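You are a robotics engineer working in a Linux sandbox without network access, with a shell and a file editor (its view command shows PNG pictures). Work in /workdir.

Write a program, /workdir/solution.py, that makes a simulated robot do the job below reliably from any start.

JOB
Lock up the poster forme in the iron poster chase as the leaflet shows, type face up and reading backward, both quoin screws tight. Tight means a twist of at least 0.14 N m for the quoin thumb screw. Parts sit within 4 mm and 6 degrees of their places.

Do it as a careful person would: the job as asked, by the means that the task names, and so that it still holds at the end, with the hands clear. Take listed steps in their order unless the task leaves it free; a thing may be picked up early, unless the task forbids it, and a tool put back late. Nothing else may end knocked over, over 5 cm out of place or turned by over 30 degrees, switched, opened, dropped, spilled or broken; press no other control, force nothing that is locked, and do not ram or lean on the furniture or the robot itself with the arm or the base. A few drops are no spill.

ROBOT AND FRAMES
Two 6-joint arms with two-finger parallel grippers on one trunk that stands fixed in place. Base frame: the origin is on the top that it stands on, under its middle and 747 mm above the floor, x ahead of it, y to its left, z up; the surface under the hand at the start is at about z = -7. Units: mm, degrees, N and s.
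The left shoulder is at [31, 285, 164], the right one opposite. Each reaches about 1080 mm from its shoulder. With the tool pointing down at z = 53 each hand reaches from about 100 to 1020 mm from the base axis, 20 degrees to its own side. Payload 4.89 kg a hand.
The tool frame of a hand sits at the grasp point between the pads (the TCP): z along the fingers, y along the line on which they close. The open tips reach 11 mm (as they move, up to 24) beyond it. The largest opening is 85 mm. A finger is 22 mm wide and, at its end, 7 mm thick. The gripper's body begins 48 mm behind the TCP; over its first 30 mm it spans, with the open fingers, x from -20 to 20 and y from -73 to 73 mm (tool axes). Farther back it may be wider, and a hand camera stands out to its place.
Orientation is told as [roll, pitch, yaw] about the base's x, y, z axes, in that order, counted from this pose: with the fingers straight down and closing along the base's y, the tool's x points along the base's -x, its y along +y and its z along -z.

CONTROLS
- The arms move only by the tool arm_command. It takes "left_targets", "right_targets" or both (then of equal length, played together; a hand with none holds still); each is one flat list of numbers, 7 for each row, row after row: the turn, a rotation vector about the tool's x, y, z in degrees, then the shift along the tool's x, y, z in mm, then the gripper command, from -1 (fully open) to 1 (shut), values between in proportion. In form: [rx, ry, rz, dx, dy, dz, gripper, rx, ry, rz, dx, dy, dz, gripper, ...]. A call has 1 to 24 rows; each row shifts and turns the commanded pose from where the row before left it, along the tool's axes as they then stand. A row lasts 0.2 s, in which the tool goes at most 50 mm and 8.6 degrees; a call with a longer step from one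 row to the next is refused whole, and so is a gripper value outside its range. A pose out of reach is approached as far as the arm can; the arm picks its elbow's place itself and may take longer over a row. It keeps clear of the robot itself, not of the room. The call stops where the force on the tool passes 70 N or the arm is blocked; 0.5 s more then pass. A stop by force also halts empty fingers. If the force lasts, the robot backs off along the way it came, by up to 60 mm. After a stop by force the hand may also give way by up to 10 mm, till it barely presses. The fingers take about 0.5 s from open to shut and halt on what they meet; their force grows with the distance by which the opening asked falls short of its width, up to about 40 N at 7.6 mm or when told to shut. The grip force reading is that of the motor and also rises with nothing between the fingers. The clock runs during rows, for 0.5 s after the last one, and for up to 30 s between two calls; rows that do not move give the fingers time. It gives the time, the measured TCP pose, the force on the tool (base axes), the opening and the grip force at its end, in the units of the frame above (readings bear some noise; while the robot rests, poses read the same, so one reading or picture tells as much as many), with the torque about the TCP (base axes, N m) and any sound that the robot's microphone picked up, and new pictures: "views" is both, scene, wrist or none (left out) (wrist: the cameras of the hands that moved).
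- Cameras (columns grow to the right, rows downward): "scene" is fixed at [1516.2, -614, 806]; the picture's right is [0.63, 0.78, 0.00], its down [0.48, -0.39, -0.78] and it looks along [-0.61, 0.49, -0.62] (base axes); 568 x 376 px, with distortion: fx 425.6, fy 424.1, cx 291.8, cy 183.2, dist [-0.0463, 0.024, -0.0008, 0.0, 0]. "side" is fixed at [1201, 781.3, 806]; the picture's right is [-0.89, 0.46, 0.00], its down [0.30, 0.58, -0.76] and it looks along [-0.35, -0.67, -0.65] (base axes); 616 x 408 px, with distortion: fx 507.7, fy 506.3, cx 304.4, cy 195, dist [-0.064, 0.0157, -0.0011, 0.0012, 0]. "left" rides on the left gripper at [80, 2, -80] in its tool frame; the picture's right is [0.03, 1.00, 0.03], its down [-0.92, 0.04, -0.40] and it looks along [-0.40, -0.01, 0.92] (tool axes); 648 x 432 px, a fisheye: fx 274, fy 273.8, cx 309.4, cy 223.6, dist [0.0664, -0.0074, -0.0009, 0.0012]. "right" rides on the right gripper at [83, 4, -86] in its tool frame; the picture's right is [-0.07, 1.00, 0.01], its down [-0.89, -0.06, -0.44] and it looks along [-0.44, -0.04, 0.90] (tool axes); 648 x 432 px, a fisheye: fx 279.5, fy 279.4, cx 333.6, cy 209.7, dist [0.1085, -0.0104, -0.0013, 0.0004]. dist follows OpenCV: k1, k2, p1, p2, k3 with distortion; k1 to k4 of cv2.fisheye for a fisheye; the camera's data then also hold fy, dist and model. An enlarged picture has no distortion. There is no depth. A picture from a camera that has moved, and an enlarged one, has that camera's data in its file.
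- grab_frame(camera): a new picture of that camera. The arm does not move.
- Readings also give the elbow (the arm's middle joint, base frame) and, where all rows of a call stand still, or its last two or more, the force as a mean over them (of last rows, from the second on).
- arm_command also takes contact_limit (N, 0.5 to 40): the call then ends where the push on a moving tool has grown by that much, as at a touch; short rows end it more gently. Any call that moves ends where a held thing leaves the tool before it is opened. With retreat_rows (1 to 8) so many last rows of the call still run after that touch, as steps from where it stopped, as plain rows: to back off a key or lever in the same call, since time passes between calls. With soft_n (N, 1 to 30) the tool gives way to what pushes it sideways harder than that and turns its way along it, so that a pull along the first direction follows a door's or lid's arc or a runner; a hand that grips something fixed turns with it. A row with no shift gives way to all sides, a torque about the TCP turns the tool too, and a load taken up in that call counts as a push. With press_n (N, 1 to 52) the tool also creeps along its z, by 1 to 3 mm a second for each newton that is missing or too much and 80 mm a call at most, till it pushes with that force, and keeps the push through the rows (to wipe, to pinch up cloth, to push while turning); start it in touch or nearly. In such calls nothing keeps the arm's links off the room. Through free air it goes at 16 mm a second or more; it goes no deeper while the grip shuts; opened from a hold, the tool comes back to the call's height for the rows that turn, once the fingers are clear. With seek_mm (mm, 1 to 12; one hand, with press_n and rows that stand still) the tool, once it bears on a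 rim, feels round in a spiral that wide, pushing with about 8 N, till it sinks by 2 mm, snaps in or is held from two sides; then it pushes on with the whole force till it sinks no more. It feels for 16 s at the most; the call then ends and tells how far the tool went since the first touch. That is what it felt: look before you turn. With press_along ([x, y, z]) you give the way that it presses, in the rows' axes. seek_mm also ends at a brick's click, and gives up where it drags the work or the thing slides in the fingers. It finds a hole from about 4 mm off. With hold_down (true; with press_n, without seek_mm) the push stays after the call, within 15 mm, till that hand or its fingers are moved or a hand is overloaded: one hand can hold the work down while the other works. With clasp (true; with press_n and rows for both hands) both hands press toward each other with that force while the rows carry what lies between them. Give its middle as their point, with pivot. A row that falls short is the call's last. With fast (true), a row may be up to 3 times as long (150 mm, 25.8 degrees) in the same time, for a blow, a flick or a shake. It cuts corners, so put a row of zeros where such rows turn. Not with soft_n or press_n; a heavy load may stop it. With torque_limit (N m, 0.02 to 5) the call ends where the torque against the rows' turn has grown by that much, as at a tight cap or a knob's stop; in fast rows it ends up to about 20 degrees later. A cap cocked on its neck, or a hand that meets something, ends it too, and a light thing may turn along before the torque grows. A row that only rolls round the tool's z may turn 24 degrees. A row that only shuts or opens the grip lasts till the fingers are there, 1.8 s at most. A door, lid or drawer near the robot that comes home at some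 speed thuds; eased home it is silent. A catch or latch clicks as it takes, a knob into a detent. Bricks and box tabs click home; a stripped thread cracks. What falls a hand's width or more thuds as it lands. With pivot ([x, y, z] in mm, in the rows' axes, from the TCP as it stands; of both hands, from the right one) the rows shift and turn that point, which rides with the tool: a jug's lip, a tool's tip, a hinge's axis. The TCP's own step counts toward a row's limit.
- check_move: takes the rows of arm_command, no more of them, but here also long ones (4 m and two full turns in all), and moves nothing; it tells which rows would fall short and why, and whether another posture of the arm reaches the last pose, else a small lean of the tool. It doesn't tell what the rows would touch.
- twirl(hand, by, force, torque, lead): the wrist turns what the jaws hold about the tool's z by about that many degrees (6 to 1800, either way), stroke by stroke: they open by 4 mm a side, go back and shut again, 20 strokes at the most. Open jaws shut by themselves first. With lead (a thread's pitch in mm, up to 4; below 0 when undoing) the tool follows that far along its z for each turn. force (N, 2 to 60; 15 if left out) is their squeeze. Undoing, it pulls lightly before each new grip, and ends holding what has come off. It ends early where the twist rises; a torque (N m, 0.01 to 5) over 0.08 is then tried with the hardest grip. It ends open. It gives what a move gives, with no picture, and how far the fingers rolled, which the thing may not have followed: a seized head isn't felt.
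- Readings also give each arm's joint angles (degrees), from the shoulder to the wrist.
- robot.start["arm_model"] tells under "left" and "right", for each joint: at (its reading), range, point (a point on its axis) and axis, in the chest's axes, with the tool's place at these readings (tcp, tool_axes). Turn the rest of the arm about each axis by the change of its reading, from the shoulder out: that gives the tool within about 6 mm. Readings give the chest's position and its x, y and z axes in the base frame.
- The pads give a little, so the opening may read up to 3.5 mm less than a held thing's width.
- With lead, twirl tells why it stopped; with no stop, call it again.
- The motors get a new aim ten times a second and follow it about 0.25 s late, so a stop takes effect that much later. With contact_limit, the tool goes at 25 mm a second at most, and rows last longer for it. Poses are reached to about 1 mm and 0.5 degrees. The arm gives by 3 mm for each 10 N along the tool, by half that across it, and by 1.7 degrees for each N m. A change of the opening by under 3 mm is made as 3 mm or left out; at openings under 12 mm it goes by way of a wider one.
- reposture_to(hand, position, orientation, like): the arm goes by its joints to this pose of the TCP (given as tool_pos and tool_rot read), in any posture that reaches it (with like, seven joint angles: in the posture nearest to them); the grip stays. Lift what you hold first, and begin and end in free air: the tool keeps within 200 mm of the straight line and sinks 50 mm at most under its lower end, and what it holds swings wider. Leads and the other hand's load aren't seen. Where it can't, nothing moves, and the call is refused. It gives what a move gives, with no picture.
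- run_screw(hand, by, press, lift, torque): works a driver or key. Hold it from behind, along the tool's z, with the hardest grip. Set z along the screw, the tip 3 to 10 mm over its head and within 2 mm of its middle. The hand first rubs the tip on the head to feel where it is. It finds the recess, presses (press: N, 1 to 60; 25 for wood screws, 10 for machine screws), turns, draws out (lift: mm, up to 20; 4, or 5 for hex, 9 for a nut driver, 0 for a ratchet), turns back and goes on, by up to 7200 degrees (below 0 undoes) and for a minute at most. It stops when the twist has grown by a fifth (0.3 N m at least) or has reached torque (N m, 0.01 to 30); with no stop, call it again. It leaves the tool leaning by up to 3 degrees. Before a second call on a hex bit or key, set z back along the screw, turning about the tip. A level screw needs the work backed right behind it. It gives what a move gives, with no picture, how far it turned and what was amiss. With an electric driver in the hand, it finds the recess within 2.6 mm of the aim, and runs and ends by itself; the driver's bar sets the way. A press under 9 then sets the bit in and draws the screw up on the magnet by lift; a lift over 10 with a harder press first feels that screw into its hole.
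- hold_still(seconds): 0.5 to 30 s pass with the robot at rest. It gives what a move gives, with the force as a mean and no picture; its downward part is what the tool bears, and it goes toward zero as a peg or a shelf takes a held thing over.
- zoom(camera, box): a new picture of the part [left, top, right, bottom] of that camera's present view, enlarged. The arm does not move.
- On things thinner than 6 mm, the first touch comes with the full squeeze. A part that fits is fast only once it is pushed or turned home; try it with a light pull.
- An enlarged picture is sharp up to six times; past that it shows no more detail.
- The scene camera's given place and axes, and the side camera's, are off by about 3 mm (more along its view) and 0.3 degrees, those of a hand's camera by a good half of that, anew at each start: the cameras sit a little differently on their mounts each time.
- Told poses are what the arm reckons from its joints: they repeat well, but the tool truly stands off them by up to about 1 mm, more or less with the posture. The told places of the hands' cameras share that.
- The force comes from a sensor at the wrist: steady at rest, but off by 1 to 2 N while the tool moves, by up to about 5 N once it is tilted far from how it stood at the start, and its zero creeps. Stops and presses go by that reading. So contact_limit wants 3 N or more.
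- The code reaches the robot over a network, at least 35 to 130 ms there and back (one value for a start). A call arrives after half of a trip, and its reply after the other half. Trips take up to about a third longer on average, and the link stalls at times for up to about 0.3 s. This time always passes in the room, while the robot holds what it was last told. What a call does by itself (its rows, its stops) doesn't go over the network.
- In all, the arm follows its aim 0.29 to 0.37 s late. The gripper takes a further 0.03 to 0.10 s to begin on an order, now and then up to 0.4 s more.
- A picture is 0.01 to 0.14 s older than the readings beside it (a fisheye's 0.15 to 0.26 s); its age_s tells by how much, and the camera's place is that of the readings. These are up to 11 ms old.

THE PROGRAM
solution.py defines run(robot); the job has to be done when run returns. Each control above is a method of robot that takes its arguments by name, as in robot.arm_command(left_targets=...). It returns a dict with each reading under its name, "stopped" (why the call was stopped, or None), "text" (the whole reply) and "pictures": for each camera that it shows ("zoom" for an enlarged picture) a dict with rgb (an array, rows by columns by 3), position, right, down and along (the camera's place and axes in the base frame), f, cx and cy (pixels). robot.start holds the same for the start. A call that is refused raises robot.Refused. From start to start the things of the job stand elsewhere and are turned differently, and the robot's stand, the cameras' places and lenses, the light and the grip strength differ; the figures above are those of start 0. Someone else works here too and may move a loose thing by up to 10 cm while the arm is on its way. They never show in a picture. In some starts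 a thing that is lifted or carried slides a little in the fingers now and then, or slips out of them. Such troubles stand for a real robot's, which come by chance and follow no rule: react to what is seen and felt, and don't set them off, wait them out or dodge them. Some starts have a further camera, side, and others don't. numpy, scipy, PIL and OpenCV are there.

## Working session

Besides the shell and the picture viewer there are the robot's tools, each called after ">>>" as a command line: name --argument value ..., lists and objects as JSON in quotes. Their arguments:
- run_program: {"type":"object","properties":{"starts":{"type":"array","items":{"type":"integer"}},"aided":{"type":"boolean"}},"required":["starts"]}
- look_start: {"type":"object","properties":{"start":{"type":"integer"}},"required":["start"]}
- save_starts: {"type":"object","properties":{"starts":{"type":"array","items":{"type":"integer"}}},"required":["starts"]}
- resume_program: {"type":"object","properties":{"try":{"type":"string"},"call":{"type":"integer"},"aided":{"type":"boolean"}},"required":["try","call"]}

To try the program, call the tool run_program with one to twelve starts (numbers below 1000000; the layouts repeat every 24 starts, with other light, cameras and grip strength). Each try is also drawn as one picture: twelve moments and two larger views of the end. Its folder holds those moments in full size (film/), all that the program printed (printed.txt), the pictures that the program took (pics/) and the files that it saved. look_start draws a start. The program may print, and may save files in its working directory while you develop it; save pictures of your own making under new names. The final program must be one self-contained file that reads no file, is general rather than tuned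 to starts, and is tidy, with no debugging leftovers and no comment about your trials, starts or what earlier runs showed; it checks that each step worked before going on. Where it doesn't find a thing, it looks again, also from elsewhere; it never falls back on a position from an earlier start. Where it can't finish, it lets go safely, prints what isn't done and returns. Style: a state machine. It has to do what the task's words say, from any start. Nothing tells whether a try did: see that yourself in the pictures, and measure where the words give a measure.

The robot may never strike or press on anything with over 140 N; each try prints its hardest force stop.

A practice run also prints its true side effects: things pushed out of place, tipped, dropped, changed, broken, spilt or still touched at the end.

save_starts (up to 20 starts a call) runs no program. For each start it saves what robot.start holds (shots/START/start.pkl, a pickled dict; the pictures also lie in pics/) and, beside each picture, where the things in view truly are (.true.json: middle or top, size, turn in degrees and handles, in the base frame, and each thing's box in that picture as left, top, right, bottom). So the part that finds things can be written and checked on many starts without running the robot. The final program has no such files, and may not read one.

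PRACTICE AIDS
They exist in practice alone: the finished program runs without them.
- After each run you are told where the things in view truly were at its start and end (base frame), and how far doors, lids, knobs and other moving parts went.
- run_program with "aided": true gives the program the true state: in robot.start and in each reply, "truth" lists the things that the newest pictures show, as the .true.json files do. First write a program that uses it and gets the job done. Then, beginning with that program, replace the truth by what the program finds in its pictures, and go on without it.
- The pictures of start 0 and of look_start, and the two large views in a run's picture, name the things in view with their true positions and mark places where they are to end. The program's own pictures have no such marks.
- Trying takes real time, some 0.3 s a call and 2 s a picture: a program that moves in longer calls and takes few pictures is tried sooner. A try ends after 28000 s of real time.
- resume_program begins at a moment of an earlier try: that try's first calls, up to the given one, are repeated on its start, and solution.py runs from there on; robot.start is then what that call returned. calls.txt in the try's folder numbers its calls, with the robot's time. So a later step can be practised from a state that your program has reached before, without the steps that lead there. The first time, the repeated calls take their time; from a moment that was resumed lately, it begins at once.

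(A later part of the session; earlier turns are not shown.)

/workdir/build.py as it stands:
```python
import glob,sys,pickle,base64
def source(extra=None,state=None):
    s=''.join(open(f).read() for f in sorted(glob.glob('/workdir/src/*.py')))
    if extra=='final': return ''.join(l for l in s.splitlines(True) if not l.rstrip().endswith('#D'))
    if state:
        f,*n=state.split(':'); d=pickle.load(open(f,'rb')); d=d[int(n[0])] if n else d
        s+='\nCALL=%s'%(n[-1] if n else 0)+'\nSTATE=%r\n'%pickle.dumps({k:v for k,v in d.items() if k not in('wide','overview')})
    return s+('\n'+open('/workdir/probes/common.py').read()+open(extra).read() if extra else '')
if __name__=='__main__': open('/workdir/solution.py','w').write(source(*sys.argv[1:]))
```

View /workdir/runs/051_start305/film.png

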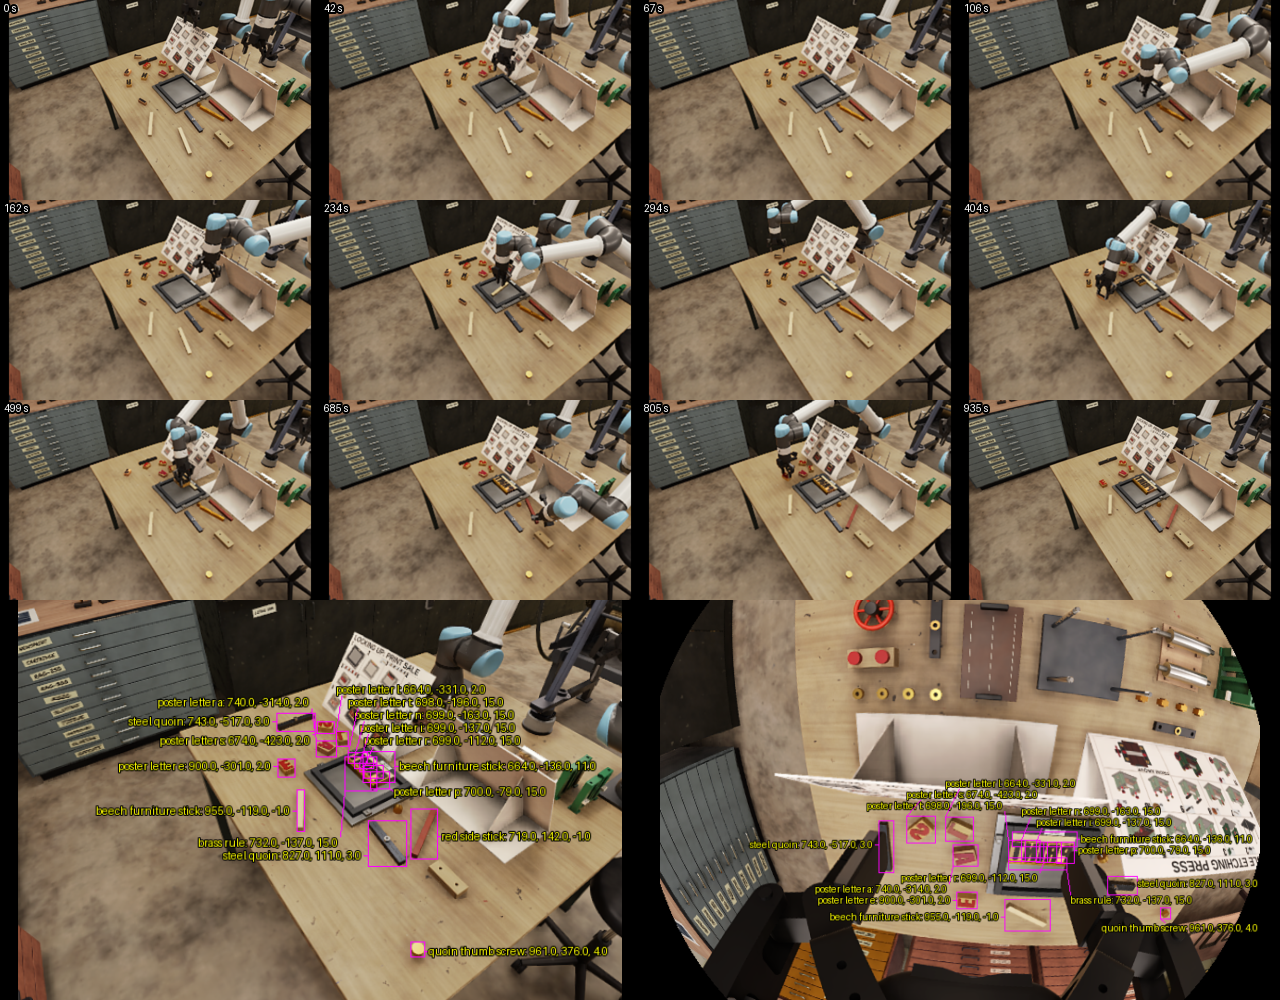

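```bash
cd /workdir && awk -v a=405 -v z=441 '/^\[/{n=substr($1,2)+0} n>=a&&n<=z' runs/051_start305/log.txt | cut -c1-200; cat src/70_skills.py; cat dv.py; cat sv.py
```

```text
[407] SEARCH beech stick t 715.0
  found 954 -118 -10 59 1.00
[414] RAKE None t 729.6
  hold 0.3 0.0 -0.3 r -0.1 0.3 -0.0 0.94 0.86 0.86 0.56 0.77
  lowered 0.7 off 1.3 0.3 0.7 F -0.2 1.0 1.5
[425] PLAN E t 756.9
  E right 27 0 in
  see E 0.69 moved 1.5 -0.2 -0.1 at -262.9 -25.4
  grip 52.9 52.8 34.4 err 0.2 0.0 0.0 F -0.7 0.3 0.5 lean 0
  hold -1.8 0.7 17.2 r 0.7 -0.3 0.7 0.25 0.25 0.24 0.38
  hold -1.3 0.1 15.3 r -0.5 -0.5 0.3 0.25 0.22 0.26 0.37
Setback: the letter E lies askew in the jaws.
[441] RECOVER E t 783.3
  hold -1.2 0.7 15.3 r 0.1 0.7 0.6 0.23 0.22 0.23 0.37
  lowered 19.4 off -0.0 -0.1 19.4 F 0.1 0.2 0.8
Setback: something is in the way of the letter E.
# ----------------------------------------------------------------------------
# Handling a part: taking it, putting it down, pushing it, screwing it tight
# ----------------------------------------------------------------------------
TIGHT, TWIST = 0.14, 0.22
TWIRL = 240  # degrees, after which the hand is set over the screw anew


class Hands:
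    def __init__(self, planner):
        self.planner, self.rig, self.bench = planner, planner.rig, planner.bench

    def look_at(self, arm, part, play=5.0):
        """Find a part closely from where the hand is; if it isn't where it was, it is forgotten."""
        view = self.rig.look(arm, surroundings(part, part.pose))
        if self.bench.shows(view, part) and not self.bench.confirm([view], part, play):
            raise Setback(f"the {part.name} is not where it was")

    def pick(self, arm, part, grasp):
        self.rig.go(arm, shift(Z * HOVER) @ part.pose @ grasp.pose, min(grasp.width + 35, WIDE))
        expected = part.pose
        self.look_at(arm, part)
        if norm(turn_between(expected, part.pose)) > 30 or norm((part.pose - expected)[:3, 3]) > 20:
            raise Setback(f"the {part.name} does not lie as it was thought to", 0.3)
        spare = next((spare for spare in ((10, 7, 5) if any(grasp.lean) else (18, 12, 8, 5))
                      if self.planner.costs(arm, part, [part.pose], [grasp], spare + 1, 2)[0, 0] < np.inf), None)
        if spare is None:
            raise Setback(f"there is no room round the {part.name}")
        tool = part.pose @ grasp.pose
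        arm.asked = grasp.width + spare
        across = (part.pose @ grasp.squared.pose)[:3, 1]
        arm.settle(shift(unit(Z - across[2] * across) * (np.ptp(part.hull.points(1e3)[:, 2]) + 6)) @ tool, 0.7)
        if arm.feel_to(tool, 5, 4):
            raise Setback(f"the fingers met something beside the {part.name}")
        self.shut(arm, part, grasp, tool @ inverse(grasp.squared.pose))
        arm.slide(Z * HOVER, 14)
        self.study_hold(arm)

    def shut(self, arm, part, grasp, pose):
        """Shut the jaws on a part that is at this pose between them."""
        arm.grip(grasp.width + 3)
        arm.grip(grasp.width - 10)
        print('  grip',f([grasp.width,arm.opening,arm.read('finger_force')]),'err',f(arm.pose[:3,3]-(pose@grasp.squared.pose)[:3,3]),'F',f(arm.force),'lean',f(norm(np.array(grasp.lean,float)),0))#D
        if not -4.5 < arm.opening - grasp.width < 2 + norm(np.array(grasp.lean)) / 6:
            part.forget()
            raise Setback(f"the jaws did not shut on the {part.name}")
        arm.held, arm.hold = part, inverse(arm.pose) @ pose
        arm.gripped, part.home = min(arm.opening, grasp.width), False

    def study_hold(self, arm):
        """See how the part lies in the jaws; tells whether the picture shows that."""
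        part, pads = arm.held, shift(Z * (tip_reach(arm.opening) - PAD_DEPTH))
        view = self.rig.look(arm, surroundings(part, arm.pose @ arm.hold), at_load=True)
        shape, tries = part.shape.at(inverse(pads) @ arm.hold), []
        overhangs = norm(shape.hull.pose[:3, 3]) > 22
        guesses = [(play, bonus, arm.pose @ pads) for play, bonus in ((1, 0.08), (3, 0), (7, 0))]
        if overhangs:
            guesses += [(7, -0.05, arm.pose @ pads @ turn(Y * pitch)) for pitch in (-16, 16)]
        if part.kind in GLYPHS:
            guesses += [(7, -0.03, shift(Z * -14) @ arm.pose @ pads)]
        for play, bonus, moved in guesses:
            rough, fine = dict(x=play, z=0.8 * play), dict(x=0.7, y=0.7)
            if overhangs:
                rough.update(ry=1.3 * play)
            if part.kind != "screw":
                fine.update(ry=1, rx=1, rz=1.5)
            for spans in (rough, fine):
                moved, _, support = fit([view], shape, moved, spans)
            tries.append((support + bonus, inverse(arm.pose) @ moved @ inverse(pads) @ arm.hold))
        dump('hold',view,part,arm.pose@pads,inverse(pads)@arm.hold); before=arm.hold#D
        support, hold = max(tries, key=first)
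        d=inverse(pads)@hold@inverse(before)@pads; print('  hold',f(d[:3,3]),'r',f(turn_between(np.eye(4),d)),f([t[0] for t in tries],2))#D
        if support > 0.4:
            arm.hold = hold
        return support > 0.4

    def let_go(self, arm, spare=5.0):
        part, arm.held = arm.held, None
        part.pose = self.bench.settled(part, arm.pose @ arm.hold)
        arm.grip(arm.opening + spare)
        arm.slide(Z * HOVER, 10)

    def carry_over(self, arm, goal, height=HOVER, exactly=True):
        """Bring the held part over a pose, allowing for how it lies in the jaws."""
        above = shift(Z * height) @ goal
        self.rig.go(arm, above @ inverse(arm.hold))
        if not self.study_hold(arm) and exactly:
            raise Setback(f"the {arm.held.name} lies askew in the jaws")
        self.rig.make_sure_of_room(arm, [above, goal] @ inverse(arm.hold))
        arm.settle(above @ inverse(arm.hold))

    def lower(self, arm, goal, beyond=3.0):
        """Lower the held part until it bears; returns how far it stayed over its goal."""
        def height():
            return (arm.pose @ arm.hold)[2, 3] - goal[2, 3]

        if not arm.feel_to(shift(Z * 3) @ goal @ inverse(arm.hold), 4, 4):
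            arm.feel(Z * -(height() + beyond), 3, 1.2)
        print('  lowered',f(height()),'off',f(carry(inverse(goal),(arm.pose@arm.hold)[:3,3])),'F',f(arm.force))#D
        return height()

    def put_aside(self, move):
        self.carry_over(move.arm, move.goal, exactly=False)
        height = self.lower(move.arm, move.goal, 9)
        if height > 13:
            self.planner.blocked.append(move.part.shape.hull.grown(15).at(move.goal))
            raise Setback(f"something is in the way of the {move.part.name}")
        self.let_go(move.arm, 12)
        if height > 6:
            self.look_at(move.arm, move.part)

    def hand_over(self, move):
        giver, part, taker, grasp = move.arm, move.part, move.onward.arm, move.onward.grasp
        self.carry_over(giver, move.goal, 0, exactly=False)
        pose = giver.pose @ giver.hold
        taker.asked = grasp.width + 20
        self.rig.drive(taker, taker.linkage.postures(pose @ grasp.pose @ shift(Z * -STANDOFF))[0])
        if taker.feel_to(pose @ grasp.pose, 4, 4):
            taker.straight(taker.pose @ shift(Z * -STANDOFF))
            raise Setback(f"the {taker.name} hand did not get round the {part.name}")
        self.shut(taker, part, grasp, pose)
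        giver.held = None
        giver.grip(giver.opening + 20)
        giver.straight(giver.pose @ shift(Z * -STANDOFF))
        self.study_hold(taker)

    def put_in(self, move):
        arm, part, setting = move.arm, move.part, move.setting
        for nudge in setting.nudges:
            goal = shift(part.place[:3, :2] @ nudge) @ move.goal
            self.carry_over(arm, goal, HOVER - setting.drop)
            if not (arm.feel_to(goal @ inverse(arm.hold)) if setting.drop else self.lower(arm, goal) > 5):
                break
            arm.slide(Z * 20)
        else:
            raise Setback(f"the {part.name} does not go down into the chase")
        if setting.slid:
            arm.slide(Z * 1.0)
            arm.feel(part.place[:3, 0] * -(1.5 + nudge[0]), 3, 1.0)
            print('  slid',f(carry(inverse(part.place),(arm.pose@arm.hold)[:3,3])),'F',f(arm.force))#D
        self.let_go(arm)
        self.look_at(arm, part, 3)

    def seat(self, move):
        """Stand a screw in its boss, where it sinks as far as the thread."""
        arm, part = move.arm, move.part
        self.carry_over(arm, move.goal, 14)
        if self.lower(arm, move.goal, 10) > -5:
            arm.play([arm.pose] * 3, press_n=4, seek_mm=3, press_along=(-arm.pose[2, :3]).tolist())
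        sunk = carry(inverse(part.place), (arm.pose @ arm.hold)[:3, 3])
        print('  sunk',f(sunk))#D
        if not -11 < sunk[2] < -4.5 or norm(sunk[:2]) > 6:
            raise Setback("the screw did not enter its hole")
        self.let_go(arm, 12)
        part.pose = part.place @ shift(Z * -self.bench.scale * FREE_DEPTH)
        self.look_at(arm, part, 3)

    def tighten(self, part, quoin):
        """Slide a quoin home by its screw, run the screw down, and try it with more than the twist asked for."""
        pitch, lowest = self.bench.scale * PITCH, part.place[2, 3] - self.bench.scale * STEM
        arm, grasp = self.planner.turning_hold(part, flat(*quoin.place[:2, 3], lowest, heading(part.pose[:, 0])))
        self.rig.go(arm, shift(Z * HOVER) @ part.pose @ grasp.pose, grasp.width + 25)
        self.look_at(arm, part, 3)
        arm.asked = grasp.width + 10
        arm.settle(shift(Z * 16) @ part.pose @ grasp.pose)
        if arm.feel_to(part.pose @ grasp.pose):
            raise Setback("the fingers met something beside the screw")
        way = quoin.place[:3, 0] * (quoin.place[:3, 0] @ (quoin.place - part.pose)[:3, 3])
        if norm(way) > 2:
            arm.grip(grasp.width - 10)
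            arm.feel(way, 6, 1.0)
            arm.grip(grasp.width + 10)
            part.pose = shift(way) @ part.pose
        quoin.pose = quoin.place
        for _ in range(16):
            stopped = arm.call("twirl", hand=arm.name, by=TWIRL, torque=TWIST, lead=pitch)["stopped"]
            print('  twirl',stopped and stopped[:20],arm.readings.get('fingers rolled'),f((arm.pose-part.pose@grasp.pose)[:3,3]),f(arm.posture[3:5]),arm.opening)#D
            part.pose = shift(Z * max(-pitch * TWIRL / 360, lowest - part.pose[2, 3])) @ part.pose
            arm.grip(grasp.width + 10)
            arm.settle(part.pose @ grasp.pose, 0.8)
            if stopped and self.bears_twist(arm, grasp.width):
                part.pose, part.home = shift(Z * (lowest - part.pose[2, 3])) @ part.pose, True
                break
        arm.slide(Z * HOVER)
        if not part.home:
            part.forget()
            raise Setback("the screw does not come tight")

    def bears_twist(self, arm, width):
        """Whether the screw between the jaws resists a twist safely over the one that counts as tight."""
        def twist():
            return np.mean([arm.call("hold_still", seconds=0.5)[f"{arm.name}_moment"][2] for _ in range(2)])

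        slack, found = twist(), 0.0
        arm.grip(width - 10)
        for _ in range(14 * (arm.opening > width - 4.5)):
            arm.play([arm.pose @ turn(Z * 1.0)])
            found = twist() - slack
            print('  twist',f(found,3),f(arm.posture[5]),arm.opening)#D
            if found > (TIGHT + TWIST) / 2:
                break
        arm.grip(width + 10)
        return found > (TIGHT + TWIST) / 2

    def push(self, part, way, short, arm, pose, opening, length):
        """Push a part in the chase until it bears, or until it is `short` of its place."""
        self.rig.go(arm, shift(Z * HOVER) @ pose, opening)
        arm.settle(shift(Z * 24) @ pose, 0.6)
        if arm.feel_to(pose, 4, 3):
            raise Setback(f"the fingers met something behind the {part.name}")
        start = arm.pose
        touched = arm.feel(way * (length - short if short else length + 3), 6, 1.6)
        print('  pushed',touched,'open',opening,f([length,way@(arm.pose-start)[:3,3]]),'F',f(arm.force))#D
        part.pose = shift(way * (way @ (part.place - part.pose)[:3, 3] - short)) @ part.pose
        part.home = touched or not short
        arm.slide(way * -min(way @ (arm.pose - start)[:3, 3], 7), 4)
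        arm.slide(Z * HOVER)
        arm.grip(60)
        self.look_at(arm, part, 3)

    def drag(self, part, arm, pose, way):
        """Draw a part a little way with the finger tips on its top."""
        self.rig.go(arm, shift(Z * HOVER) @ pose, 0.0)
        arm.settle(shift(Z * 22) @ pose, 0.6)
        arm.feel(Z * -27, 3, 1.2)
        pressing = dict(press_n=6, press_along=(-arm.pose[2, :3]).tolist())
        arm.play([shift(max(share, 0) * way) @ arm.pose for share in np.linspace(-0.4, 1, 15)], **pressing)
        print('  dragged',f((arm.pose-pose)[:3,3]),'F',f(arm.force))#D
        part.pose = shift(way) @ part.pose
        arm.slide(Z * HOVER)
        arm.grip(60)

    def sweep(self, stroke):
        """Make a stroke with the rake or the shut fingers; where the part has gone is then to be seen."""
        arm, part, start = stroke.arm, stroke.part, stroke.start
        if arm.held:
            rake = start @ arm.hold
            self.carry_over(arm, rake, exactly=False)
            start = rake @ inverse(arm.hold)
        else:
            self.rig.go(arm, shift(Z * HOVER) @ start, 0.0)
        expected = part.middle
        self.look_at(arm, part)
        start = shift(part.middle - expected) @ start
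        if arm.feel_to(start, 3, 4) and arm.pose[2, 3] > start[2, 3] + 6.5:
            raise Setback(f"something is in the way beside the {part.name}")
        arm.feel(stroke.way, 10, 5)
        print('  swept',part.kind,arm.name,arm.held and arm.held.kind,f([stroke.gain,norm(stroke.way)],0),'err',f(arm.pose[:3,3]-start[:3,3]-stroke.way),'to',f([*stroke.end[:2,3],heading(stroke.end[:,0])],0))#D
        arm.slide(unit(stroke.way) * -6, 4)
        part.pose = stroke.end
        part.forget()
        arm.slide(Z * HOVER)


from off import *
import show
def dv(run,a,z,kinds=None,n=12,zoom=60,cols=6):
    b=world(int(run.split('start')[1]),snap(run)).bench; ims=[]
    for d in dumps(run):
        if not a<=d[1]<=z or kinds and d[3] not in kinds: continue
        sh=SHAPES[d[3]].scaled(b.scale); T=d[4]@d[5] if d[0]=='hold' else d[4]; v=d[2]
        uv=v.project(sh.hull.at(T).grown(zoom/3).points(1e3)); c=(uv.min(0)+uv.max(0))/2; h=np.ptp(uv,axis=0).max()/2; k=125/h
        im=draw(v,[(sh,T)],k); im=cv2.getRectSubPix(im,(250,250),tuple(map(float,c*k))); cv2.putText(im,f'{d[0]} {d[1]}',(2,14),0,.5,(0,255,255),1); ims.append(im)
    show.sheet(ims[:n],cols,250,250)
if __name__=='__main__': dv(sys.argv[1],int(sys.argv[2]),int(sys.argv[3]),sys.argv[4:])
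from off import *
import json,show,re
def searchviews(run,n):
    """job at call n, and the zoom views of the SEARCH state that starts there"""
    s=int(run.split('start')[1]); d=snap(run,n); job=world(s,d); b=job.bench
    marks=sorted({int(m) for m in re.findall(r'^\[(\d+)\]',open(f'runs/{run}/log.txt').read(),re.M)}); end=min([m for m in marks if m>n] or [1e9])
    zs=[int(l.split()[0]) for l in open(f'runs/{run}/calls.txt') if 'zoom' in l]; pics=sorted(glob.glob(f'runs/{run}/pics/*_zoom.json'),key=lambda p:int(p.split('/')[-1].split('_')[0]))
    C={int(l.split()[0]):l.split() for l in open(f'runs/{run}/calls2.txt') if l[0].isdigit()}; V=[]
    for a,(c,o) in zip(job.rig.arms,d['arms']): a.correction,a.offset=c,o
    for k,p in zip(zs,pics):
        if n<k<=end:
            w=C[k-1]; a=job.rig.arms[w[1]=='left']; T=a.linkage.poses(np.array(w[7:13],float))[0]; T[:3,3]=np.array(w[3:6],float)
            a.readings[a.name+'_tool_pos']=T[:3,3]+a.offset; a.readings[a.name+'_tool_rot']=Rotation.from_matrix((T@DOWN)[:3,:3]).as_euler('xyz',degrees=True); a.readings[a.name+'_opening']=float(w[18])
            j=json.load(open(p)); j['rgb']=cv2.imread(p[:-4]+'png')[...,::-1].copy(); v=a.view(j); v.screens+=b.screens(); V.append(v)
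    return job,V
def crop(v,shape,p,w=240,m=20):
    uv=v.project(shape.hull.at(p).grown(m).points(1e3)); c=(uv.min(0)+uv.max(0))/2; h=np.ptp(uv,axis=0).max()/2; k=min(w/2/h,5)
    return cv2.getRectSubPix(draw(v,[(shape,p)],k),(w,w),tuple(map(float,c*k)))
```

```bash
cd /workdir && awk '$1+0>=418 && $1+0<=447' runs/051_start305/calls2.txt | cut -c1-220 | head -50
```

```text
419 left arm_command 796.1 186.1 59.1 P 2 764 59 -27 16 -28 F -0.4 1.2 1.1 o 16.8 
420 left arm_command 796.2 186.2 58.0 P 2 764 58 -28 17 -28 F -0.6 1.0 1.6 o 16.8 
421 left arm_command 796.2 186.4 58.8 P 2 764 59 -27 16 -28 F 0.1 1.3 1.2 o 16.8 
422 left arm_command 795.6 185.2 21.5 P 3 763 22 -27 16 -28 F -0.1 0.8 0.9 o 16.8 
423 left arm_command 795.3 185.1 18.9 P 2 764 19 -28 17 -28 F -0.2 1.0 1.5 o 16.8 stopped in row 5 (left hand): the force on the tool changed by as much as was asked; the commanded pose now lies on the row's line, as far
424 left arm_command 795.7 185.4 19.3 P 2 765 19 -28 17 -28 F -0.8 0.5 1.9 o 28.9 
425 left arm_command 795.1 185.9 58.8 P 2 764 59 -28 16 -28 F 0.2 0.3 0.6 o 28.9 
426 left arm_command 413.1 297.0 418.5 P -2 248 418 0 -0 -0 F 0.5 1.7 0.8 o 28.9 
427 right arm_command 783.7 -456.9 53.3 P -14 612 53 0 0 49 F -0.6 0.2 -0.2 o 85.2 
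428 right arm_command 783.7 -456.9 53.5 P -14 611 54 0 0 49 F -0.5 0.0 0.0 o 85.2 
430 right arm_command 786.2 -458.4 43.3 P -14 616 43 -0 0 49 F -0.9 0.3 0.1 o 71.2 
431 right arm_command 785.9 -457.1 44.2 P -13 614 44 0 -0 49 F -0.3 0.4 -0.4 o 71.2 
432 right arm_command 786.0 -457.4 43.7 P -14 614 44 0 0 49 F -0.7 0.4 -0.2 o 71.2 
433 right arm_command 786.1 -457.7 13.0 P -14 614 13 0 0 49 F -0.5 0.2 0.1 o 71.2 
434 right arm_command 786.1 -457.7 12.9 P -14 614 13 0 0 49 F -0.6 0.4 0.0 o 56.4 
435 right arm_command 786.1 -457.7 13.1 P -14 614 13 0 0 49 F -0.7 0.3 0.5 o 52.8 
436 right arm_command 785.9 -458.0 52.9 P -14 613 53 0 0 49 F -0.4 0.1 -0.6 o 52.8 
437 right arm_command 785.8 -458.1 52.9 P -14 613 53 0 0 49 F -0.4 0.3 -0.8 o 52.8 
439 right arm_command 778.7 -192.2 65.7 P 7 643 66 -0 0 -83 F -0.4 0.5 -0.3 o 52.8 
440 right arm_command 778.7 -192.4 65.8 P 7 643 66 -0 0 -82 F -0.5 0.3 -0.3 o 52.8 
442 right arm_command 793.1 -324.7 53.9 P -3 627 54 -0 0 -3 F -0.5 0.8 -0.8 o 52.8 
443 right arm_command 793.2 -324.6 53.9 P -3 628 54 -0 0 -3 F -0.6 0.6 -0.4 o 52.8 
445 right arm_command 793.6 -325.7 52.9 P -3 624 53 1 0 -3 F -0.4 0.4 -0.5 o 52.8 
446 right arm_command 793.6 -325.5 52.9 P -3 628 53 -0 0 -3 F -0.3 0.3 -0.5 o 52.8 
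447 right arm_command 793.3 -325.4 32.5 P -3 627 32 0 0 -2 F 0.1 0.2 0.8 o 52.8 stopped in row 8 (right hand): the force on the tool changed by as much as was asked; the commanded pose now lies on the row's line, as far 
```

```bash
cd /workdir && cat show.py | head -20; cat off.py; python dv.py 051_start305 425 450 E && ls -t v | head -3
```

```text
import sys,glob,cv2,numpy as np
def sheet(files,cols=4,w=375,h=260):
    ims=[]
    for f in files:
        im=cv2.imread(f) if isinstance(f,str) else f; k=min(w/im.shape[1],h/im.shape[0]); im=cv2.resize(im,None,fx=k,fy=k,interpolation=cv2.INTER_AREA)[:h,:w]
        o=np.zeros((h,w,3),'u1'); o[:im.shape[0],:im.shape[1]]=im
        if isinstance(f,str): cv2.putText(o,f.split('/')[-1][:-4],(2,14),0,.5,(0,255,255),1,cv2.LINE_AA)
        ims.append(o)
    ims+=[ims[0]*0]*(-len(ims)%cols)
    cv2.imwrite('/workdir/v/a.png',np.vstack([np.hstack(ims[i:i+cols]) for i in range(0,len(ims),cols)]))
if __name__=='__main__':
    F=sys.argv[1:]; c=min(len(F),4 if len(F)>6 or len(F)==4 else 3); w=min(1500//c,640); sheet(F,c,w,w*7//10)
from dev import *
import build,time,sys,os; exec(build.source())
SC=dict(zip(range(24),[1.035,1.046,1.026,0.985,1.053,0.961,0.968,0.946,0.961,0.922,1.063,0.972,1.026,0.998,0.993,0.979,0.956,1.058,0.937,0.979,0.972,0.922,0.946,1.015]))
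def unpack(d):
    v=View({**d['picture'],'rgb':cv2.imdecode(d['picture']['rgb'],1)},[Box(*b) for b in d['screens']]); v.tool=d['tool']
    if 'pose' in d: v.pose=d['pose']
    return v
GS=[0,1,2,4,5,7,9,10,12,16,17,20,21]
def gathered(s): return {k:[unpack(d) for d in L] for k,L in pickle.load(open(glob.glob(f'/workdir/runs/01[45]_start{s}/views.pkl')[0],'rb')).items()}
def f(x,n=2): return ' '.join(f'{v:.{n}f}' for v in np.ravel(x))
def corrected(s):
    G=gathered(s); T,k,H=pickle.load(open('/workdir/ch.pkl','rb'))[s]; d=start(s)
    M={h:inverse(G[h][0].tool)@G[h][0].told for h in H}
    for L in G.values():
        for v in L:
            if v.tool is not None:
                h=min(M,key=lambda h:np.abs(M[h]-inverse(v.tool)@v.told).sum()); v.arm=h
                v.pose=shift(-H[h][1])@v.tool@H[h][0]@inverse(v.tool)@v.told
    return G,T,k,T[2,3]-12*k
def kind_of(n): return n[-1].upper() if 'letter' in n else {'beech furniture stick':'beech stick','brass rule':'rule','red side stick':'side stick','steel quoin':'quoin','quoin thumb screw':'screw'}[n]
def tpose(t,top): return flat(*t['centre'][:2],top,t['yaw'])
def cards_of(s): return [Box(*b) for c in pickle.load(open('/workdir/cards.pkl','rb'))[s] for b in c if c[1][0][1,3]>-400 and c[1][0][0,3]<900]
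class Fake:
    class Refused(Exception): pass
    def __init__(s,d): s.start=d
def world(s,d=None):
    d=d or pickle.load(open('/workdir/worlds.pkl','rb'))[s]; job=Job(Fake(start(LAY[s%24]))); b=job.bench
    b.chase,b.scale=d['chase'],d['scale']; b.cards=[Shape([Box(*x) for x in s],e) for s,e in d['cards']]
    b.cards=b.cards[:2]; b.lay_out()
    for p,(k,q) in zip(b.parts,d['parts']): p.pose=q
    b.extent=d.get('extent',b.extent); b.note_extent()
    for p,h,q,s_ in zip(b.parts,d.get('home',[]),d.get('places',[]),d.get('seen',[])): p.home,p.place,p.last_seen=h,q,s_
    B=pickle.load(open('/workdir/beside.pkl','rb')); a=job.rig.arms[1]; a.linkage.beside=B.get(s%24,a.linkage.beside)
    if s%24==15: a.parked=PARKED+[12,0,0,0,0,0]
    for a,(c,o) in zip(job.rig.arms,d.get('beside',[])): a.linkage.beside,a.parked=c,o
    return job
def dumps(run,want=lambda d:True):
    o=open(glob.glob(f'/workdir/runs/{run}*/dump.pkl')[0],'rb'); L=[]
    while True:
        try: d=pickle.load(o)
        except EOFError: return
        if want(d): yield (d[0],d[1],unpack(d[2]),*d[3:])
def snap(run,n=None):
    S=pickle.load(open(glob.glob(f'/workdir/runs/{run}*/S.pkl')[0],'rb')); return S[max(k for k in S if k<=(n or 1e9))]
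def reachmap(job,arm,pts,tilts=(0,15,30,45,-25)):
    sp=job.rig.space(arm); sp.low=[]; ok=np.zeros(len(pts),bool); az=heading(pts-arm.linkage.shoulder)
    F=np.array([flat(*p,a) for p,a in zip(pts,az)])
    for t in tilts: ok|=sp.arm_room(arm.linkage.postures(F@bite(30,2.5,-t)),50)>6
    return ok
def plot(job,mark=(),extra=(),S=2.6,reach=True):
    b=job.bench; px=lambda P:np.int32((np.array(P)[...,[1,0]]-[-780,250 if b.chase[0,3]>600 else -100])/S); im=np.full((int(950/S),int(1560/S),3),255,'u1')
    pts=lattice(np.arange(-100,1200,15.),np.arange(-780,780,15.),[b.top]).reshape(-1,3)
    for k,a in enumerate(job.rig.arms*reach):
        for p in px(pts[reachmap(job,a,pts)]): im[max(p[1]-3,0):max(p[1]+3,0),max(p[0]-3,0):p[0]+3,2*k]=215
    def box(x,c): cv2.polylines(im,[cv2.convexHull(px(x.points(1e4)))],True,c,1,cv2.LINE_AA)
    for x in b.fixtures()+b.tall(): box(x,(120,120,120))
    for p in b.lying():
        c=(0,0,255) if p in mark else (0,0,0); box(p.hull,c); cv2.putText(im,p.kind[:2] if len(p.kind)>1 else p.kind,tuple(px(p.middle)+[-4,4]),0,.35,c,1)
    for x,c in extra: box(x,c)
    return im
a.png
s.png
fail223.pkl
```

View /workdir/v/a.png

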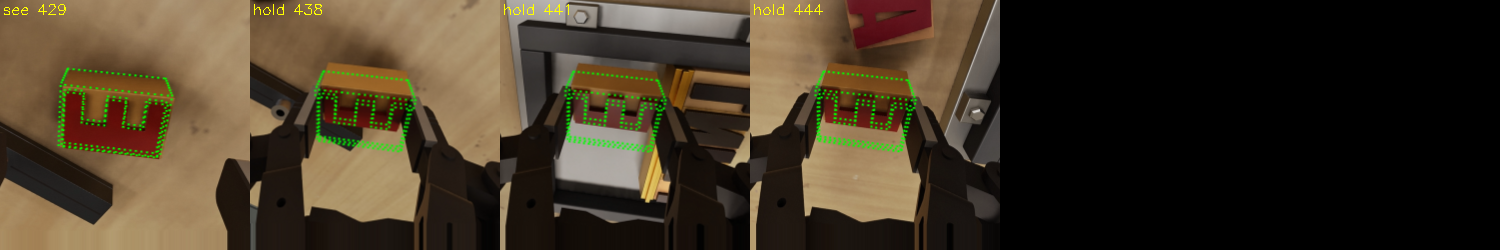

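```bash
cd /workdir && cat src/36_parts.py src/48_bench.py
```

```text
# ----------------------------------------------------------------------------
# Finding the loose parts
# ----------------------------------------------------------------------------
BELIEVABLE, CLEAR = 0.55, 0.75


@dataclass(eq=False)
class Part:
    kind: str
    shape: Shape
    pose: np.ndarray = None
    place: np.ndarray = None
    last_seen: np.ndarray = None
    lead: float = 0.0       # how much better it has looked this way round than the other
    home: bool = False      # pushed until it bore, or screwed tight
    unproven: bool = False  # found by a search, and not looked at since
    mirages: tuple = ()     # the spots where a search found it and the next look did not

    @property
    def name(self):
        return f"letter {self.kind}" if self.kind in GLYPHS else self.kind

    @property
    def hull(self):
        return self.shape.hull.at(self.pose)

    @property
    def middle(self):
        return self.hull.pose[:3, 3]

    @property
    def rest(self):
        return max(self.rests(), key=lambda rest: rest[2, :3] @ self.pose[2, :3])

    def forget(self):
        self.last_seen, self.pose, self.home = self.middle, None, False

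    def distrust(self, pose):
        """How much less a sighting counts for each time that the part turned out not to be there."""
        return 0.12 * sum(self.shape.hull.at(pose).distance(spot) < 6 for spot in self.mirages)

    def near_place(self, distance, angle):
        if self.pose is None or self.pose[2, 2] < 0.99:
            return False
        period = 360 if self.kind in GLYPHS and self.kind != "I" else 180
        askew = abs(wrap(heading(self.pose[:, 0]) - heading(self.place[:, 0]), period))
        x, y, z = (self.pose - self.place)[:3, 3]
        return np.hypot(x, y) < distance and z < 3 and (askew < angle or self.kind == "screw")

    def boxes(self, pose=None):
        """The room that it takes up at a pose, or where it lies."""
        boxes = [self.shape.hull]
        if self.kind == "quoin":
            boss = 2 * BOSS_RADIUS * self.shape.size[2] / BOSS_TOP
            boxes = [self.shape.solids[0], Box.standing(boss, boss, 0, self.shape.size[2])]
        elif self.kind == "screw":
            width, _, height = self.shape.size
            boxes = [Box.standing(width, width, height * STEM / SCREW_TOP, height), self.shape.solids[-1]]
        return [box.at(self.pose if pose is None else pose) for box in boxes]

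    def rests(self):
        """Its poses when it lies on each of its faces, over the origin."""
        rests = []
        for face in FACES[self.kind]:
            middle = carry(turn(face), self.shape.hull.pose[:3, 3])
            rests.append(shift([*-middle[:2], -carry(turn(face), self.shape.edges)[..., 2].min()]) @ turn(face))
        return rests


def inked(part, points):
    """Which points of a letter, in its own frame, lie on its printing face."""
    scale = part.shape.size[1] / BODY
    outlines = [scale * np.reshape(flat_list, (-1, 2)) for flat_list in GLYPHS[part.kind]]
    return np.array([sum(cv2.pointPolygonTest(np.float32(outline), (x, y), False) > 0 for outline in outlines) == 1
                     for x, y, _ in points.tolist()])


def stem_doubt(view, part, pose):
    """How far a view shows a screw's stem on the wrong side of its head, or none on the right side."""
    head, doubt = part.shape.solids[0].at(pose), 0.0
    centre, axis = head.pose[:3, 3], head.pose[:3, 2]
    aside = 6 * unit(np.cross(axis + 1e-3, view.eye - centre))
    for side in (1, -1)[:1 + (axis[2] < 0.9)]:
        points = centre + side * np.outer(head.half[2] + np.linspace(3, 12, 10), axis)
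        points = points[view.sees(points, [box.grown(1).at(pose) for box in part.shape.solids[:-1]])]
        if len(points) > 3:
            lanes = [points + np.multiply.outer(lane + np.array([[-0.2], [0], [0.2]]), aside) for lane in (0, -1, 1)]
            stem, *flanks = (np.log(view.colours(view.project(lane)) + 40).mean(0) for lane in lanes)
            left, right = (stem - flank - 0.7 * (stem - flank).mean(1, keepdims=True) for flank in flanks)
            shown = np.clip(np.median((left * right).sum(1)) / 0.014 - 0.3, 0, 1)
            doubt += 0.5 * shown if side > 0 else 0.25 * (1 - shown)
    return doubt


def colour_doubt(views, part, pose):
    """How badly the colours on top of a part at this pose suit it; 0 if they suit it well."""
    up = max((X, -X, Y, -Y, Z, -Z), key=lambda axis: axis @ pose[2, :3])
    face_up = part.kind in GLYPHS and up[2] > 0
    box = part.shape.hull if face_up else part.shape.solids[0]
    points = box.grown(np.where(up, 0, -1.5)).points(2.5)
    points = points[points @ up > (points @ up).max() - 0.1]
    ink, placed, doubts = inked(part, points) if face_up else None, carry(pose, points), []
    for view in views:
        seen = view.sees(placed)
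        if seen.mean() > 0.6:
            colours = view.colours(view.project(placed[seen]))
            tints = -np.diff(colours, axis=1) / (colours.mean(1, keepdims=True) + 20)
            material, doubt = part.kind if part.kind in TINTS else "wood", 0.0
            if face_up:
                material, contrast = ("red ink", (1, -1)) if part.kind in "SALE" else ("black ink", (0, -1))
                likeness = unit((tints - tints.mean(0)) @ contrast) @ unit(ink[seen] - ink[seen].mean())
                tints, doubt = tints[ink[seen]], 0.5 * max(0, 0.75 - likeness) * (part.kind != "I")
            elif material == "wood":
                doubt = max(0, np.ptp(np.percentile(tints[:, 1], [15, 85])) - 0.1)
            elif material == "screw":
                doubt = stem_doubt(view, part, pose)
            tint = np.median(tints, 0)
            doubts.append(doubt + 2 * np.abs(tint - np.clip(tint, *TINTS[material])).sum())
    return min(doubts, default=0.2)


def weigh(views, part, rest, stand, play=3.0, screens=()):
    """Fit a part that rests near a level pose; returns its score and its pose."""
    shape = part.shape.at(rest)
    swing = np.degrees(play / norm(shape.hull.half[:2]))
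    for share in (1, 0.35):
        spans = dict(x=share * play, y=share * play, rz=share * swing)
        if part.kind == "screw" and abs(rest[2, 2]) > 0.9:
            del spans["rz"]
        stand, _, support = fit(views, shape, stand, spans, screens)
    return support - colour_doubt(views, part, stand @ rest), stand @ rest


def weigh_perched(views, part, pose, play, screens=()):
    """Fit a part that may lie raised and tilted on other things; returns its score and its pose."""
    for share in (1, 0.6, 0.3):
        frame = flat(*carry(pose, part.shape.hull.pose[:3, 3]), heading(pose[:, np.abs(pose[2, :2]).argmin()]))
        shape, reach = part.shape.at(inverse(frame) @ pose), share * play
        rx, ry, rz = np.degrees(reach / np.maximum([*shape.hull.half[1::-1], norm(shape.hull.half[:2])], 25))
        level, upright = dict(x=reach, y=reach, rz=rz), dict(z=1.5 * reach, rx=1.3 * rx, ry=1.3 * ry)
        for spans, spreads in ((upright, level), (level, upright)):
            frame, _, support = fit(views, shape, frame, spans, screens, **spreads)
        pose = frame @ shape.solids[0].pose @ inverse(part.shape.solids[0].pose)
    return support - colour_doubt(views, part, pose), pose


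def weigh_propped(views, part, rest, pose, z, boxes):
    """Fit a part that rests with each half on one of the boxes or on the top of height z."""
    length, width, height = part.shape.at(rest).size
    reach = np.linspace(1, length / 2, 25)
    for play in (12, 6, 3, 2):
        level = flat(*carry(pose, part.shape.hull.pose[:3, 3])[:2], 0, heading(pose[:, 0]))
        sole = carry(level, lattice([*-reach, *reach], [-width / 2, 0, width / 2], [0]))
        tops = [np.where(box.hides(level[:3, 3] + 1e5 * Z, sole + z * Z), box.top, z) for box in boxes]
        back, front = np.max(tops, (0, 2, 3)).reshape(2, -1)
        slopes = (front - back[:, None]) / (reach + reach[:, None])
        middle, slope = max(zip((front - slopes * reach).flat, slopes.flat))
        tilt = shift(Z * (middle + height / 2)) @ turn(Y * -np.degrees(np.arctan(slope))) @ shift(Z * -height / 2)
        score, pose = weigh(views, part, rest, level @ tilt, play)
    return score, pose


def weigh_screw(views, part, pose, z, screens=()):
    """The score and the pose of the likeliest way for a screw to lie, if its head shows where this pose has it."""
    head, found = part.shape.solids[0].pose[:3, 3], []
    ray = carry(pose, head) - np.mean([view.eye for view in views], 0)
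    for rest in part.rests():
        for yaw in range(0, 360, 20 if abs(rest[2, 2]) < 0.9 else 360):
            lying = carry(flat(0, 0, z, yaw) @ rest, head) - carry(pose, head)
            found.append(weigh(views, part, rest, flat(*(ray * lying[2] / ray[2] - lying)[:2], z, yaw), 4, screens))
    return max(found, key=first)


def look_alike(views, part, pose, score, parts, screens=()):
    """The letter, if any, that suits the views better than this one at its pose.

    It is given that spot if it was lost, or else if it shows there clearly.
    """
    if part.kind not in GLYPHS or pose[2, 2] < 0.99:
        return None
    fits = [(*weigh(views, other, np.eye(4), pose @ turn(Z * spin), 2, screens), other)
            for other in parts if other.kind in GLYPHS and other is not part for spin in (0, 180)]
    rival, found, other = max(fits, key=first)
    if rival < max(score + 0.05, BELIEVABLE + 0.1):
        return None
    if other.pose is None or rival > CLEAR:
        other.pose, other.home = found, False
    print('  look-alike',part.kind,other.kind,f([score,rival],2))#D
    return other


def sightings(chart, part, z, count, toppled, allowed=True):
    """Scored poses at which the part may lie, the best first."""
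    found = []
    for rest in part.rests()[:None if toppled else 1]:
        for stand in chart.search(part.shape.at(rest).upper_half(), z, count, allowed=allowed):
            for spin in (0, 180) if part.kind in GLYPHS or rest[2, 2] < 0.9 else (0,):
                score, pose = weigh(chart.views, part, rest, stand @ turn(Z * spin), 3 * chart.step)
                score -= part.distrust(pose) + (0.06 if part.kind in ANY_WAY_UP else 0.14) * (rest[2, 2] < 0.9)
                found.append((score, pose))
    return sorted(found, key=lambda one: -one[0])


def find_perched(chart, part, z, taken):
    """The pose at which a part lies on or against the boxes that stand on a top of height z, or None."""
    def meets(pose, margin):
        return any(part.boxes(pose)[0].grown(margin).meets(box) for box in taken)

    def perched(pose, play):
        return meets(pose, play) and not meets(pose, -play) and carry(pose, part.shape.points)[:, 2].min() > z - play

    def merit(sighting):
        score, pose = sighting
        hidden = 1 - min(view.sees(carry(pose, part.shape.points)).mean() for view in chart.views)
        return score - 0.3 * hidden - part.distrust(pose)

    def best(found, count, play):
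        ranked = (pose for _, pose in sorted(found, key=merit, reverse=True))
        return list(itertools.islice((pose for pose in ranked if perched(pose, play)), count))

    found = []
    for rest, height in itertools.product(part.rests(), z + np.arange(4, 40, 8)):
        top = part.shape.at(rest).upper_half()
        allowed = chart.outside([box.grown(-3) for box in taken if box.top > height + 6])
        for tilt in map(turn, np.array([0 * X, X, -X, Y, -Y, Y / 2, -Y / 2]) * [28, min(28, 2000 / top.size[0]), 0]):
            for stand in chart.search(top.at(tilt), height, 2, allowed=allowed):
                found.append(weigh(chart.views, part, tilt @ rest, stand, 4))
    for count, play in ((30, 5), (6, 3)):
        poses = best(found, count, play + 2)
        found = [weigh_perched(chart.views, part, pose, play) for pose in poses]
        if part.shape.size[0] > 100:
            found += [weigh_propped(chart.views, part, rest, pose, z, taken) for pose in poses for rest in part.rests()]
    print('  perches',f(sorted(map(merit,found))[-6:],2))#D
    return next(iter(best([one for one in found if merit(one) > CLEAR - 0.07], 1, 3)), None)


def identify(chart, parts, z, taken, toppled, within=True):
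    """Give poses to as many of the parts as the chart shows outside the boxes that are taken."""
    taken = list(taken)
    for _ in range(4):
        missing = {part.kind: part for part in parts if part.pose is None}
        allowed = chart.outside([box.grown(-3) for box in taken]) & within
        offers = [(score, kind, pose) for kind, part in missing.items()
                  for score, pose in sightings(chart, part, z, 4, kind in toppled, allowed) if score > BELIEVABLE]
        before = len(taken)
        for score, kind, pose in sorted(offers, key=first, reverse=True):
            part = next((part for part in parts if part.kind == kind and part.pose is None), None)
            if part and not any(part.boxes(pose)[0].grown(-4).meets(box) for box in taken):
                other = look_alike(chart.views, part, pose, score, parts)
                if not other:
                    part.pose = weigh_screw(chart.views, part, pose, z)[1] if kind == "screw" else pose
                taken.append((other or part).hull)
        if len(taken) == before:
            break


# ----------------------------------------------------------------------------
# What is known of the things on the bench
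# ----------------------------------------------------------------------------
FORME = [["beech stick"], "TNIRP", ["rule"], "ELAS", ["beech stick"], ["quoin"]]
PLAY, WITHIN_A_PUSH = 0.1, 25.0


class Bench:
    def __init__(self):
        self.chase, self.scale = np.eye(4), 1.0
        self.cards, self.parts = [], []
        self.extent = np.empty((0, 2))
        self.step = 0  # the index of the first part that is not in its place

    @property
    def top(self):
        return self.chase[2, 3] - self.scale * PLATE_THICKNESS

    @property
    def plate(self):
        """The room over the chase's plate."""
        return Box.standing(*self.scale * PLATE, -PLATE_THICKNESS, 60).at(self.chase)

    def lay_out(self):
        """List the parts in the leaflet's order, each with its place in the chase."""
        self.parts = []
        (left, head), rows = self.scale * INSIDE / 2 * [-1, 1], []

        def add(kind, x, y, z=0.0, yaw=0.0):
            self.parts.append(Part(kind, SHAPES[kind].scaled(self.scale), place=self.chase @ flat(x, y, z, yaw)))

        for row in FORME:
            right = left
            for kind in row:
                width, depth, _ = self.scale * SHAPES[kind].size + PLAY
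                rows.append((kind, right + width / 2, head - depth / 2))
                right += width
            head -= depth
        right = left + self.scale * SHAPES["rule"].size[0] + 4 * PLAY
        stick = self.scale * SHAPES["side stick"].size[1]
        bosses = [(rows[-1][1] + 1.2, (head + depth - self.scale * INSIDE[1] / 2) / 2), ((right + stick - left) / 2, 0)]
        for entry in rows[:-1]:
            add(*entry)
        add("side stick", right + stick / 2, 0, yaw=90)
        add("quoin", *bosses[0])
        add("quoin", *bosses[1], yaw=90)
        for boss in bosses:
            add("screw", *boss, self.scale * BOSS_TOP)
        self.parts.append(Part("block", SHAPES["block"].scaled(self.scale)))

    @property
    def steps(self):
        return [part for part in self.parts if part.place is not None]

    def locks(self):
        """For the foot and the side: the stick, the quoin behind it and the quoin's screw."""
        return [self.steps[-6::2], self.steps[-5::2]]

    def screens(self):
        return [one.solids[0] for one in self.cards]

    def tall(self):
        """The cards, with room at their sides, and their struts; the leaflet needs room above it too."""
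        boxes = []
        for face, _, *struts in (one.solids for one in self.cards):
            extra = 13.5 * Z * (face.pose[:3, 2] @ self.chase[:3, 1] > 0)
            boxes += [Box(face.pose @ shift(extra), face.half + extra + 12 * Y), *struts]
        return boxes

    def fixtures(self):
        """The chase, the cards' feet, and the space behind the cards, where other work lies."""
        behind = Box.between([-450, 335, -20], [450, 650, 150])
        feet = [one.solids[1].at(shift(Z * (self.top + 2 - one.solids[1].pose[2, 3]))) for one in self.cards]
        return [*(box.at(self.chase) for box in (*CHASE.scaled(self.scale).solids, behind)), *feet]

    def note_extent(self):
        """The bench's top reaches at least as far as things have been seen to lie on it."""
        boxes = [CHASE.solids[-1].at(self.chase), *(one.solids[1] for one in self.cards)]
        corners = [box.points(1e4)[:, :2] for box in (*boxes, *(part.hull for part in self.lying()))]
        corners = np.vstack([self.extent, *corners])
        self.extent = np.array([corners.min(0), corners.max(0)])

    def supports(self, points):
        """Which points are known to lie over the bench."""
        return ((points[..., :2] > self.extent[0]) & (points[..., :2] < self.extent[1])).all(-1)

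    def in_chase(self, points):
        return (np.abs(carry(inverse(self.chase), points)[..., :2]) < self.scale * INSIDE / 2).all(-1)

    def ground(self, points):
        """The height of the bench, the chase's bed or the type that is set, under each point."""
        heights = np.where(self.in_chase(points), self.chase[2, 3], self.top)
        for part in self.lying(self.parts[self.step:]):
            if part.kind in (*GLYPHS, "rule"):
                over = part.hull.grown(1e3 * Z).distance(points) < 2
                heights = np.where(over, part.pose[2, 3] + part.shape.size[2], heights)
        return heights

    def settled(self, part, pose):
        """The pose in which a part comes to lie when it is let go."""
        part = Part(part.kind, part.shape, pose)
        stand = pose @ inverse(part.rest)
        return flat(*part.middle[:2], self.ground(part.middle), heading(stand[:, 0])) @ part.rest

    def neighbours(self, part):
        return [box.grown(-0.7) for box in self.low([part]) if box.distance(part.middle) < 110]

    def shows(self, view, part, share=0.3):
        """Whether enough of a part's top is in sight."""
        top = part.shape.at(part.rest).upper_half().points
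        return view.sees(carry(part.pose @ inverse(part.rest), top)).mean() > share

    def confirm(self, views, part, play):
        """Refine a part's pose by the views, or forget it if they don't bear it out."""
        rest, near = part.rest, self.neighbours(part)
        score, pose = weigh(views, part, rest, part.pose @ inverse(rest), play, near)
        guesses = [(0, 8), (0, 15)]
        if part.shape.size[0] > 100 and not self.in_chase(part.middle):
            guesses += [(lengthwise, 12) for lengthwise in range(-96, 97, 24) if lengthwise]
        for lengthwise, wider in guesses:
            if score < CLEAR:
                rival, moved = weigh(views, part, rest, part.pose @ shift(X * lengthwise) @ inverse(rest), wider, near)
                if rival > max(score + 0.05, BELIEVABLE) + 0.07 * bool(lengthwise):
                    score, pose = rival, moved
        dump('see',views[-1],part,part.pose,[(b.pose,b.half) for b in near])#D
        if part.kind == "screw" and not part.near_place(20, 3):
            rival, tipped = weigh_screw(views, part, pose, (pose @ inverse(rest))[2, 3], near)
            if rival > max(score + 0.07, CLEAR - 0.09):
                score, pose = rival, tipped
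        if part.kind in ("N", "S") and not self.in_chase(part.middle):
            rival, spun = weigh(views, part, rest, pose @ inverse(rest) @ turn(Z * 180), 1, near)
            part.lead += score - rival
            print('  lead',f([score,rival,part.lead],2))#D
            if part.lead < 0:
                score, pose, part.lead = rival, spun, -part.lead
        print('  see',part.kind,f(score,2),'moved',f((pose-part.pose)[:2,3]),f(turn_between(part.pose,pose)[2]),'at',f(carry(inverse(part.place),pose[:3,3])[:2]) if part.place is not None else '')#D
        if not look_alike(views, part, pose, score, self.parts, near) and score > BELIEVABLE - 0.1:
            part.pose = pose
        else:
            part.mirages += (part.middle,) * part.unproven
            part.forget()
        part.unproven = False
        return part.pose is not None

    def take_stock(self, views, spot, held):
        """Check the parts that the views show round a spot, and look there for those that are lost."""
        for part in self.lying(held):
            clear = [view for view in views if self.shows(view, part, 0.9)]
            if clear and not self.in_chase(part.middle) and norm(part.middle - spot) < 170:
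                self.confirm(clear, part, 5)
        for _, quoin, screw in self.locks():
            if screw.pose is None and quoin.near_place(15, 6):
                seats = (quoin.pose @ shift(Z * self.scale * (BOSS_TOP - depth)) for depth in (FREE_DEPTH, 10, STEM))
                score, pose = max((weigh(views, screw, np.eye(4), seat) for seat in seats), key=first)
                screw.pose = pose if score > CLEAR else None
        chart = Chart(views, spot - 230, spot + 230, 1.5)
        identify(chart, self.parts, self.top, self.low(held), FACES)
        bed = self.chase[2, 3]
        taken = [box for box in self.low(held) if box.pose[2, 3] > bed]
        identify(chart, self.parts, bed, taken, FACES, self.in_chase(chart.points(bed)))
        for part in self.steps:
            if part.pose is None and part.last_seen is not None and len(views) > 1:
                part.pose = find_perched(chart, part, self.top, self.low(held))

    def check_forme(self, views):
        """Refine the poses of the parts in the chase; two views also show if one rides on its neighbours."""
        for part in self.lying(self.covered()):
            if self.in_chase(part.middle) and self.confirm(views, part, 3) and len(views) > 1 and part.kind != "screw":
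                near, rest = self.neighbours(part), part.rest
                level = weigh(views, part, rest, part.pose @ inverse(rest), 1, near)[0]
                score, pose = weigh_perched(views, part, part.pose, 5, near)
                if score>level+0.06 and abs(pose[2,3]-part.pose[2,3])>2: print('  rides?',part.kind,f([level,score],2),f(pose[2,3]-part.pose[2,3]),f(norm(views[0].eye-views[1].eye),0))#D
                if score > max(level + 0.1, CLEAR) and pose[2, 3] > part.pose[2, 3] + 5:
                    part.pose = pose

    def lying(self, without=()):
        return [part for part in self.parts if part.pose is not None and part not in without]

    def loose(self, without=()):
        """The parts of the forme that have not been brought to their places yet."""
        done = [part for index, part in enumerate(self.steps)
                if part.near_place(WITHIN_A_PUSH if index <= self.step else 6, 8)]
        return [part for part in self.lying([*without, *done]) if part.place is not None]

    def covered(self):
        """The parts that have a loose one lying on top of them."""
        return [part for part in self.lying() for other in self.loose([part])
                if other.middle[2] > part.middle[2] + 10 and other.hull.meets(part.hull.at(shift(Z * 12)))]

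    def crowding(self, part):
        """The loose parts round this one, the nearest first."""
        distances = {other: part.hull.distance(other.hull.points(10)).min() for other in self.loose([part])}
        return [other for other in sorted(distances, key=distances.get) if distances[other] < 110]

    def low(self, without=()):
        return [*self.fixtures(), *(box for part in self.lying(without) for box in part.boxes())]
```

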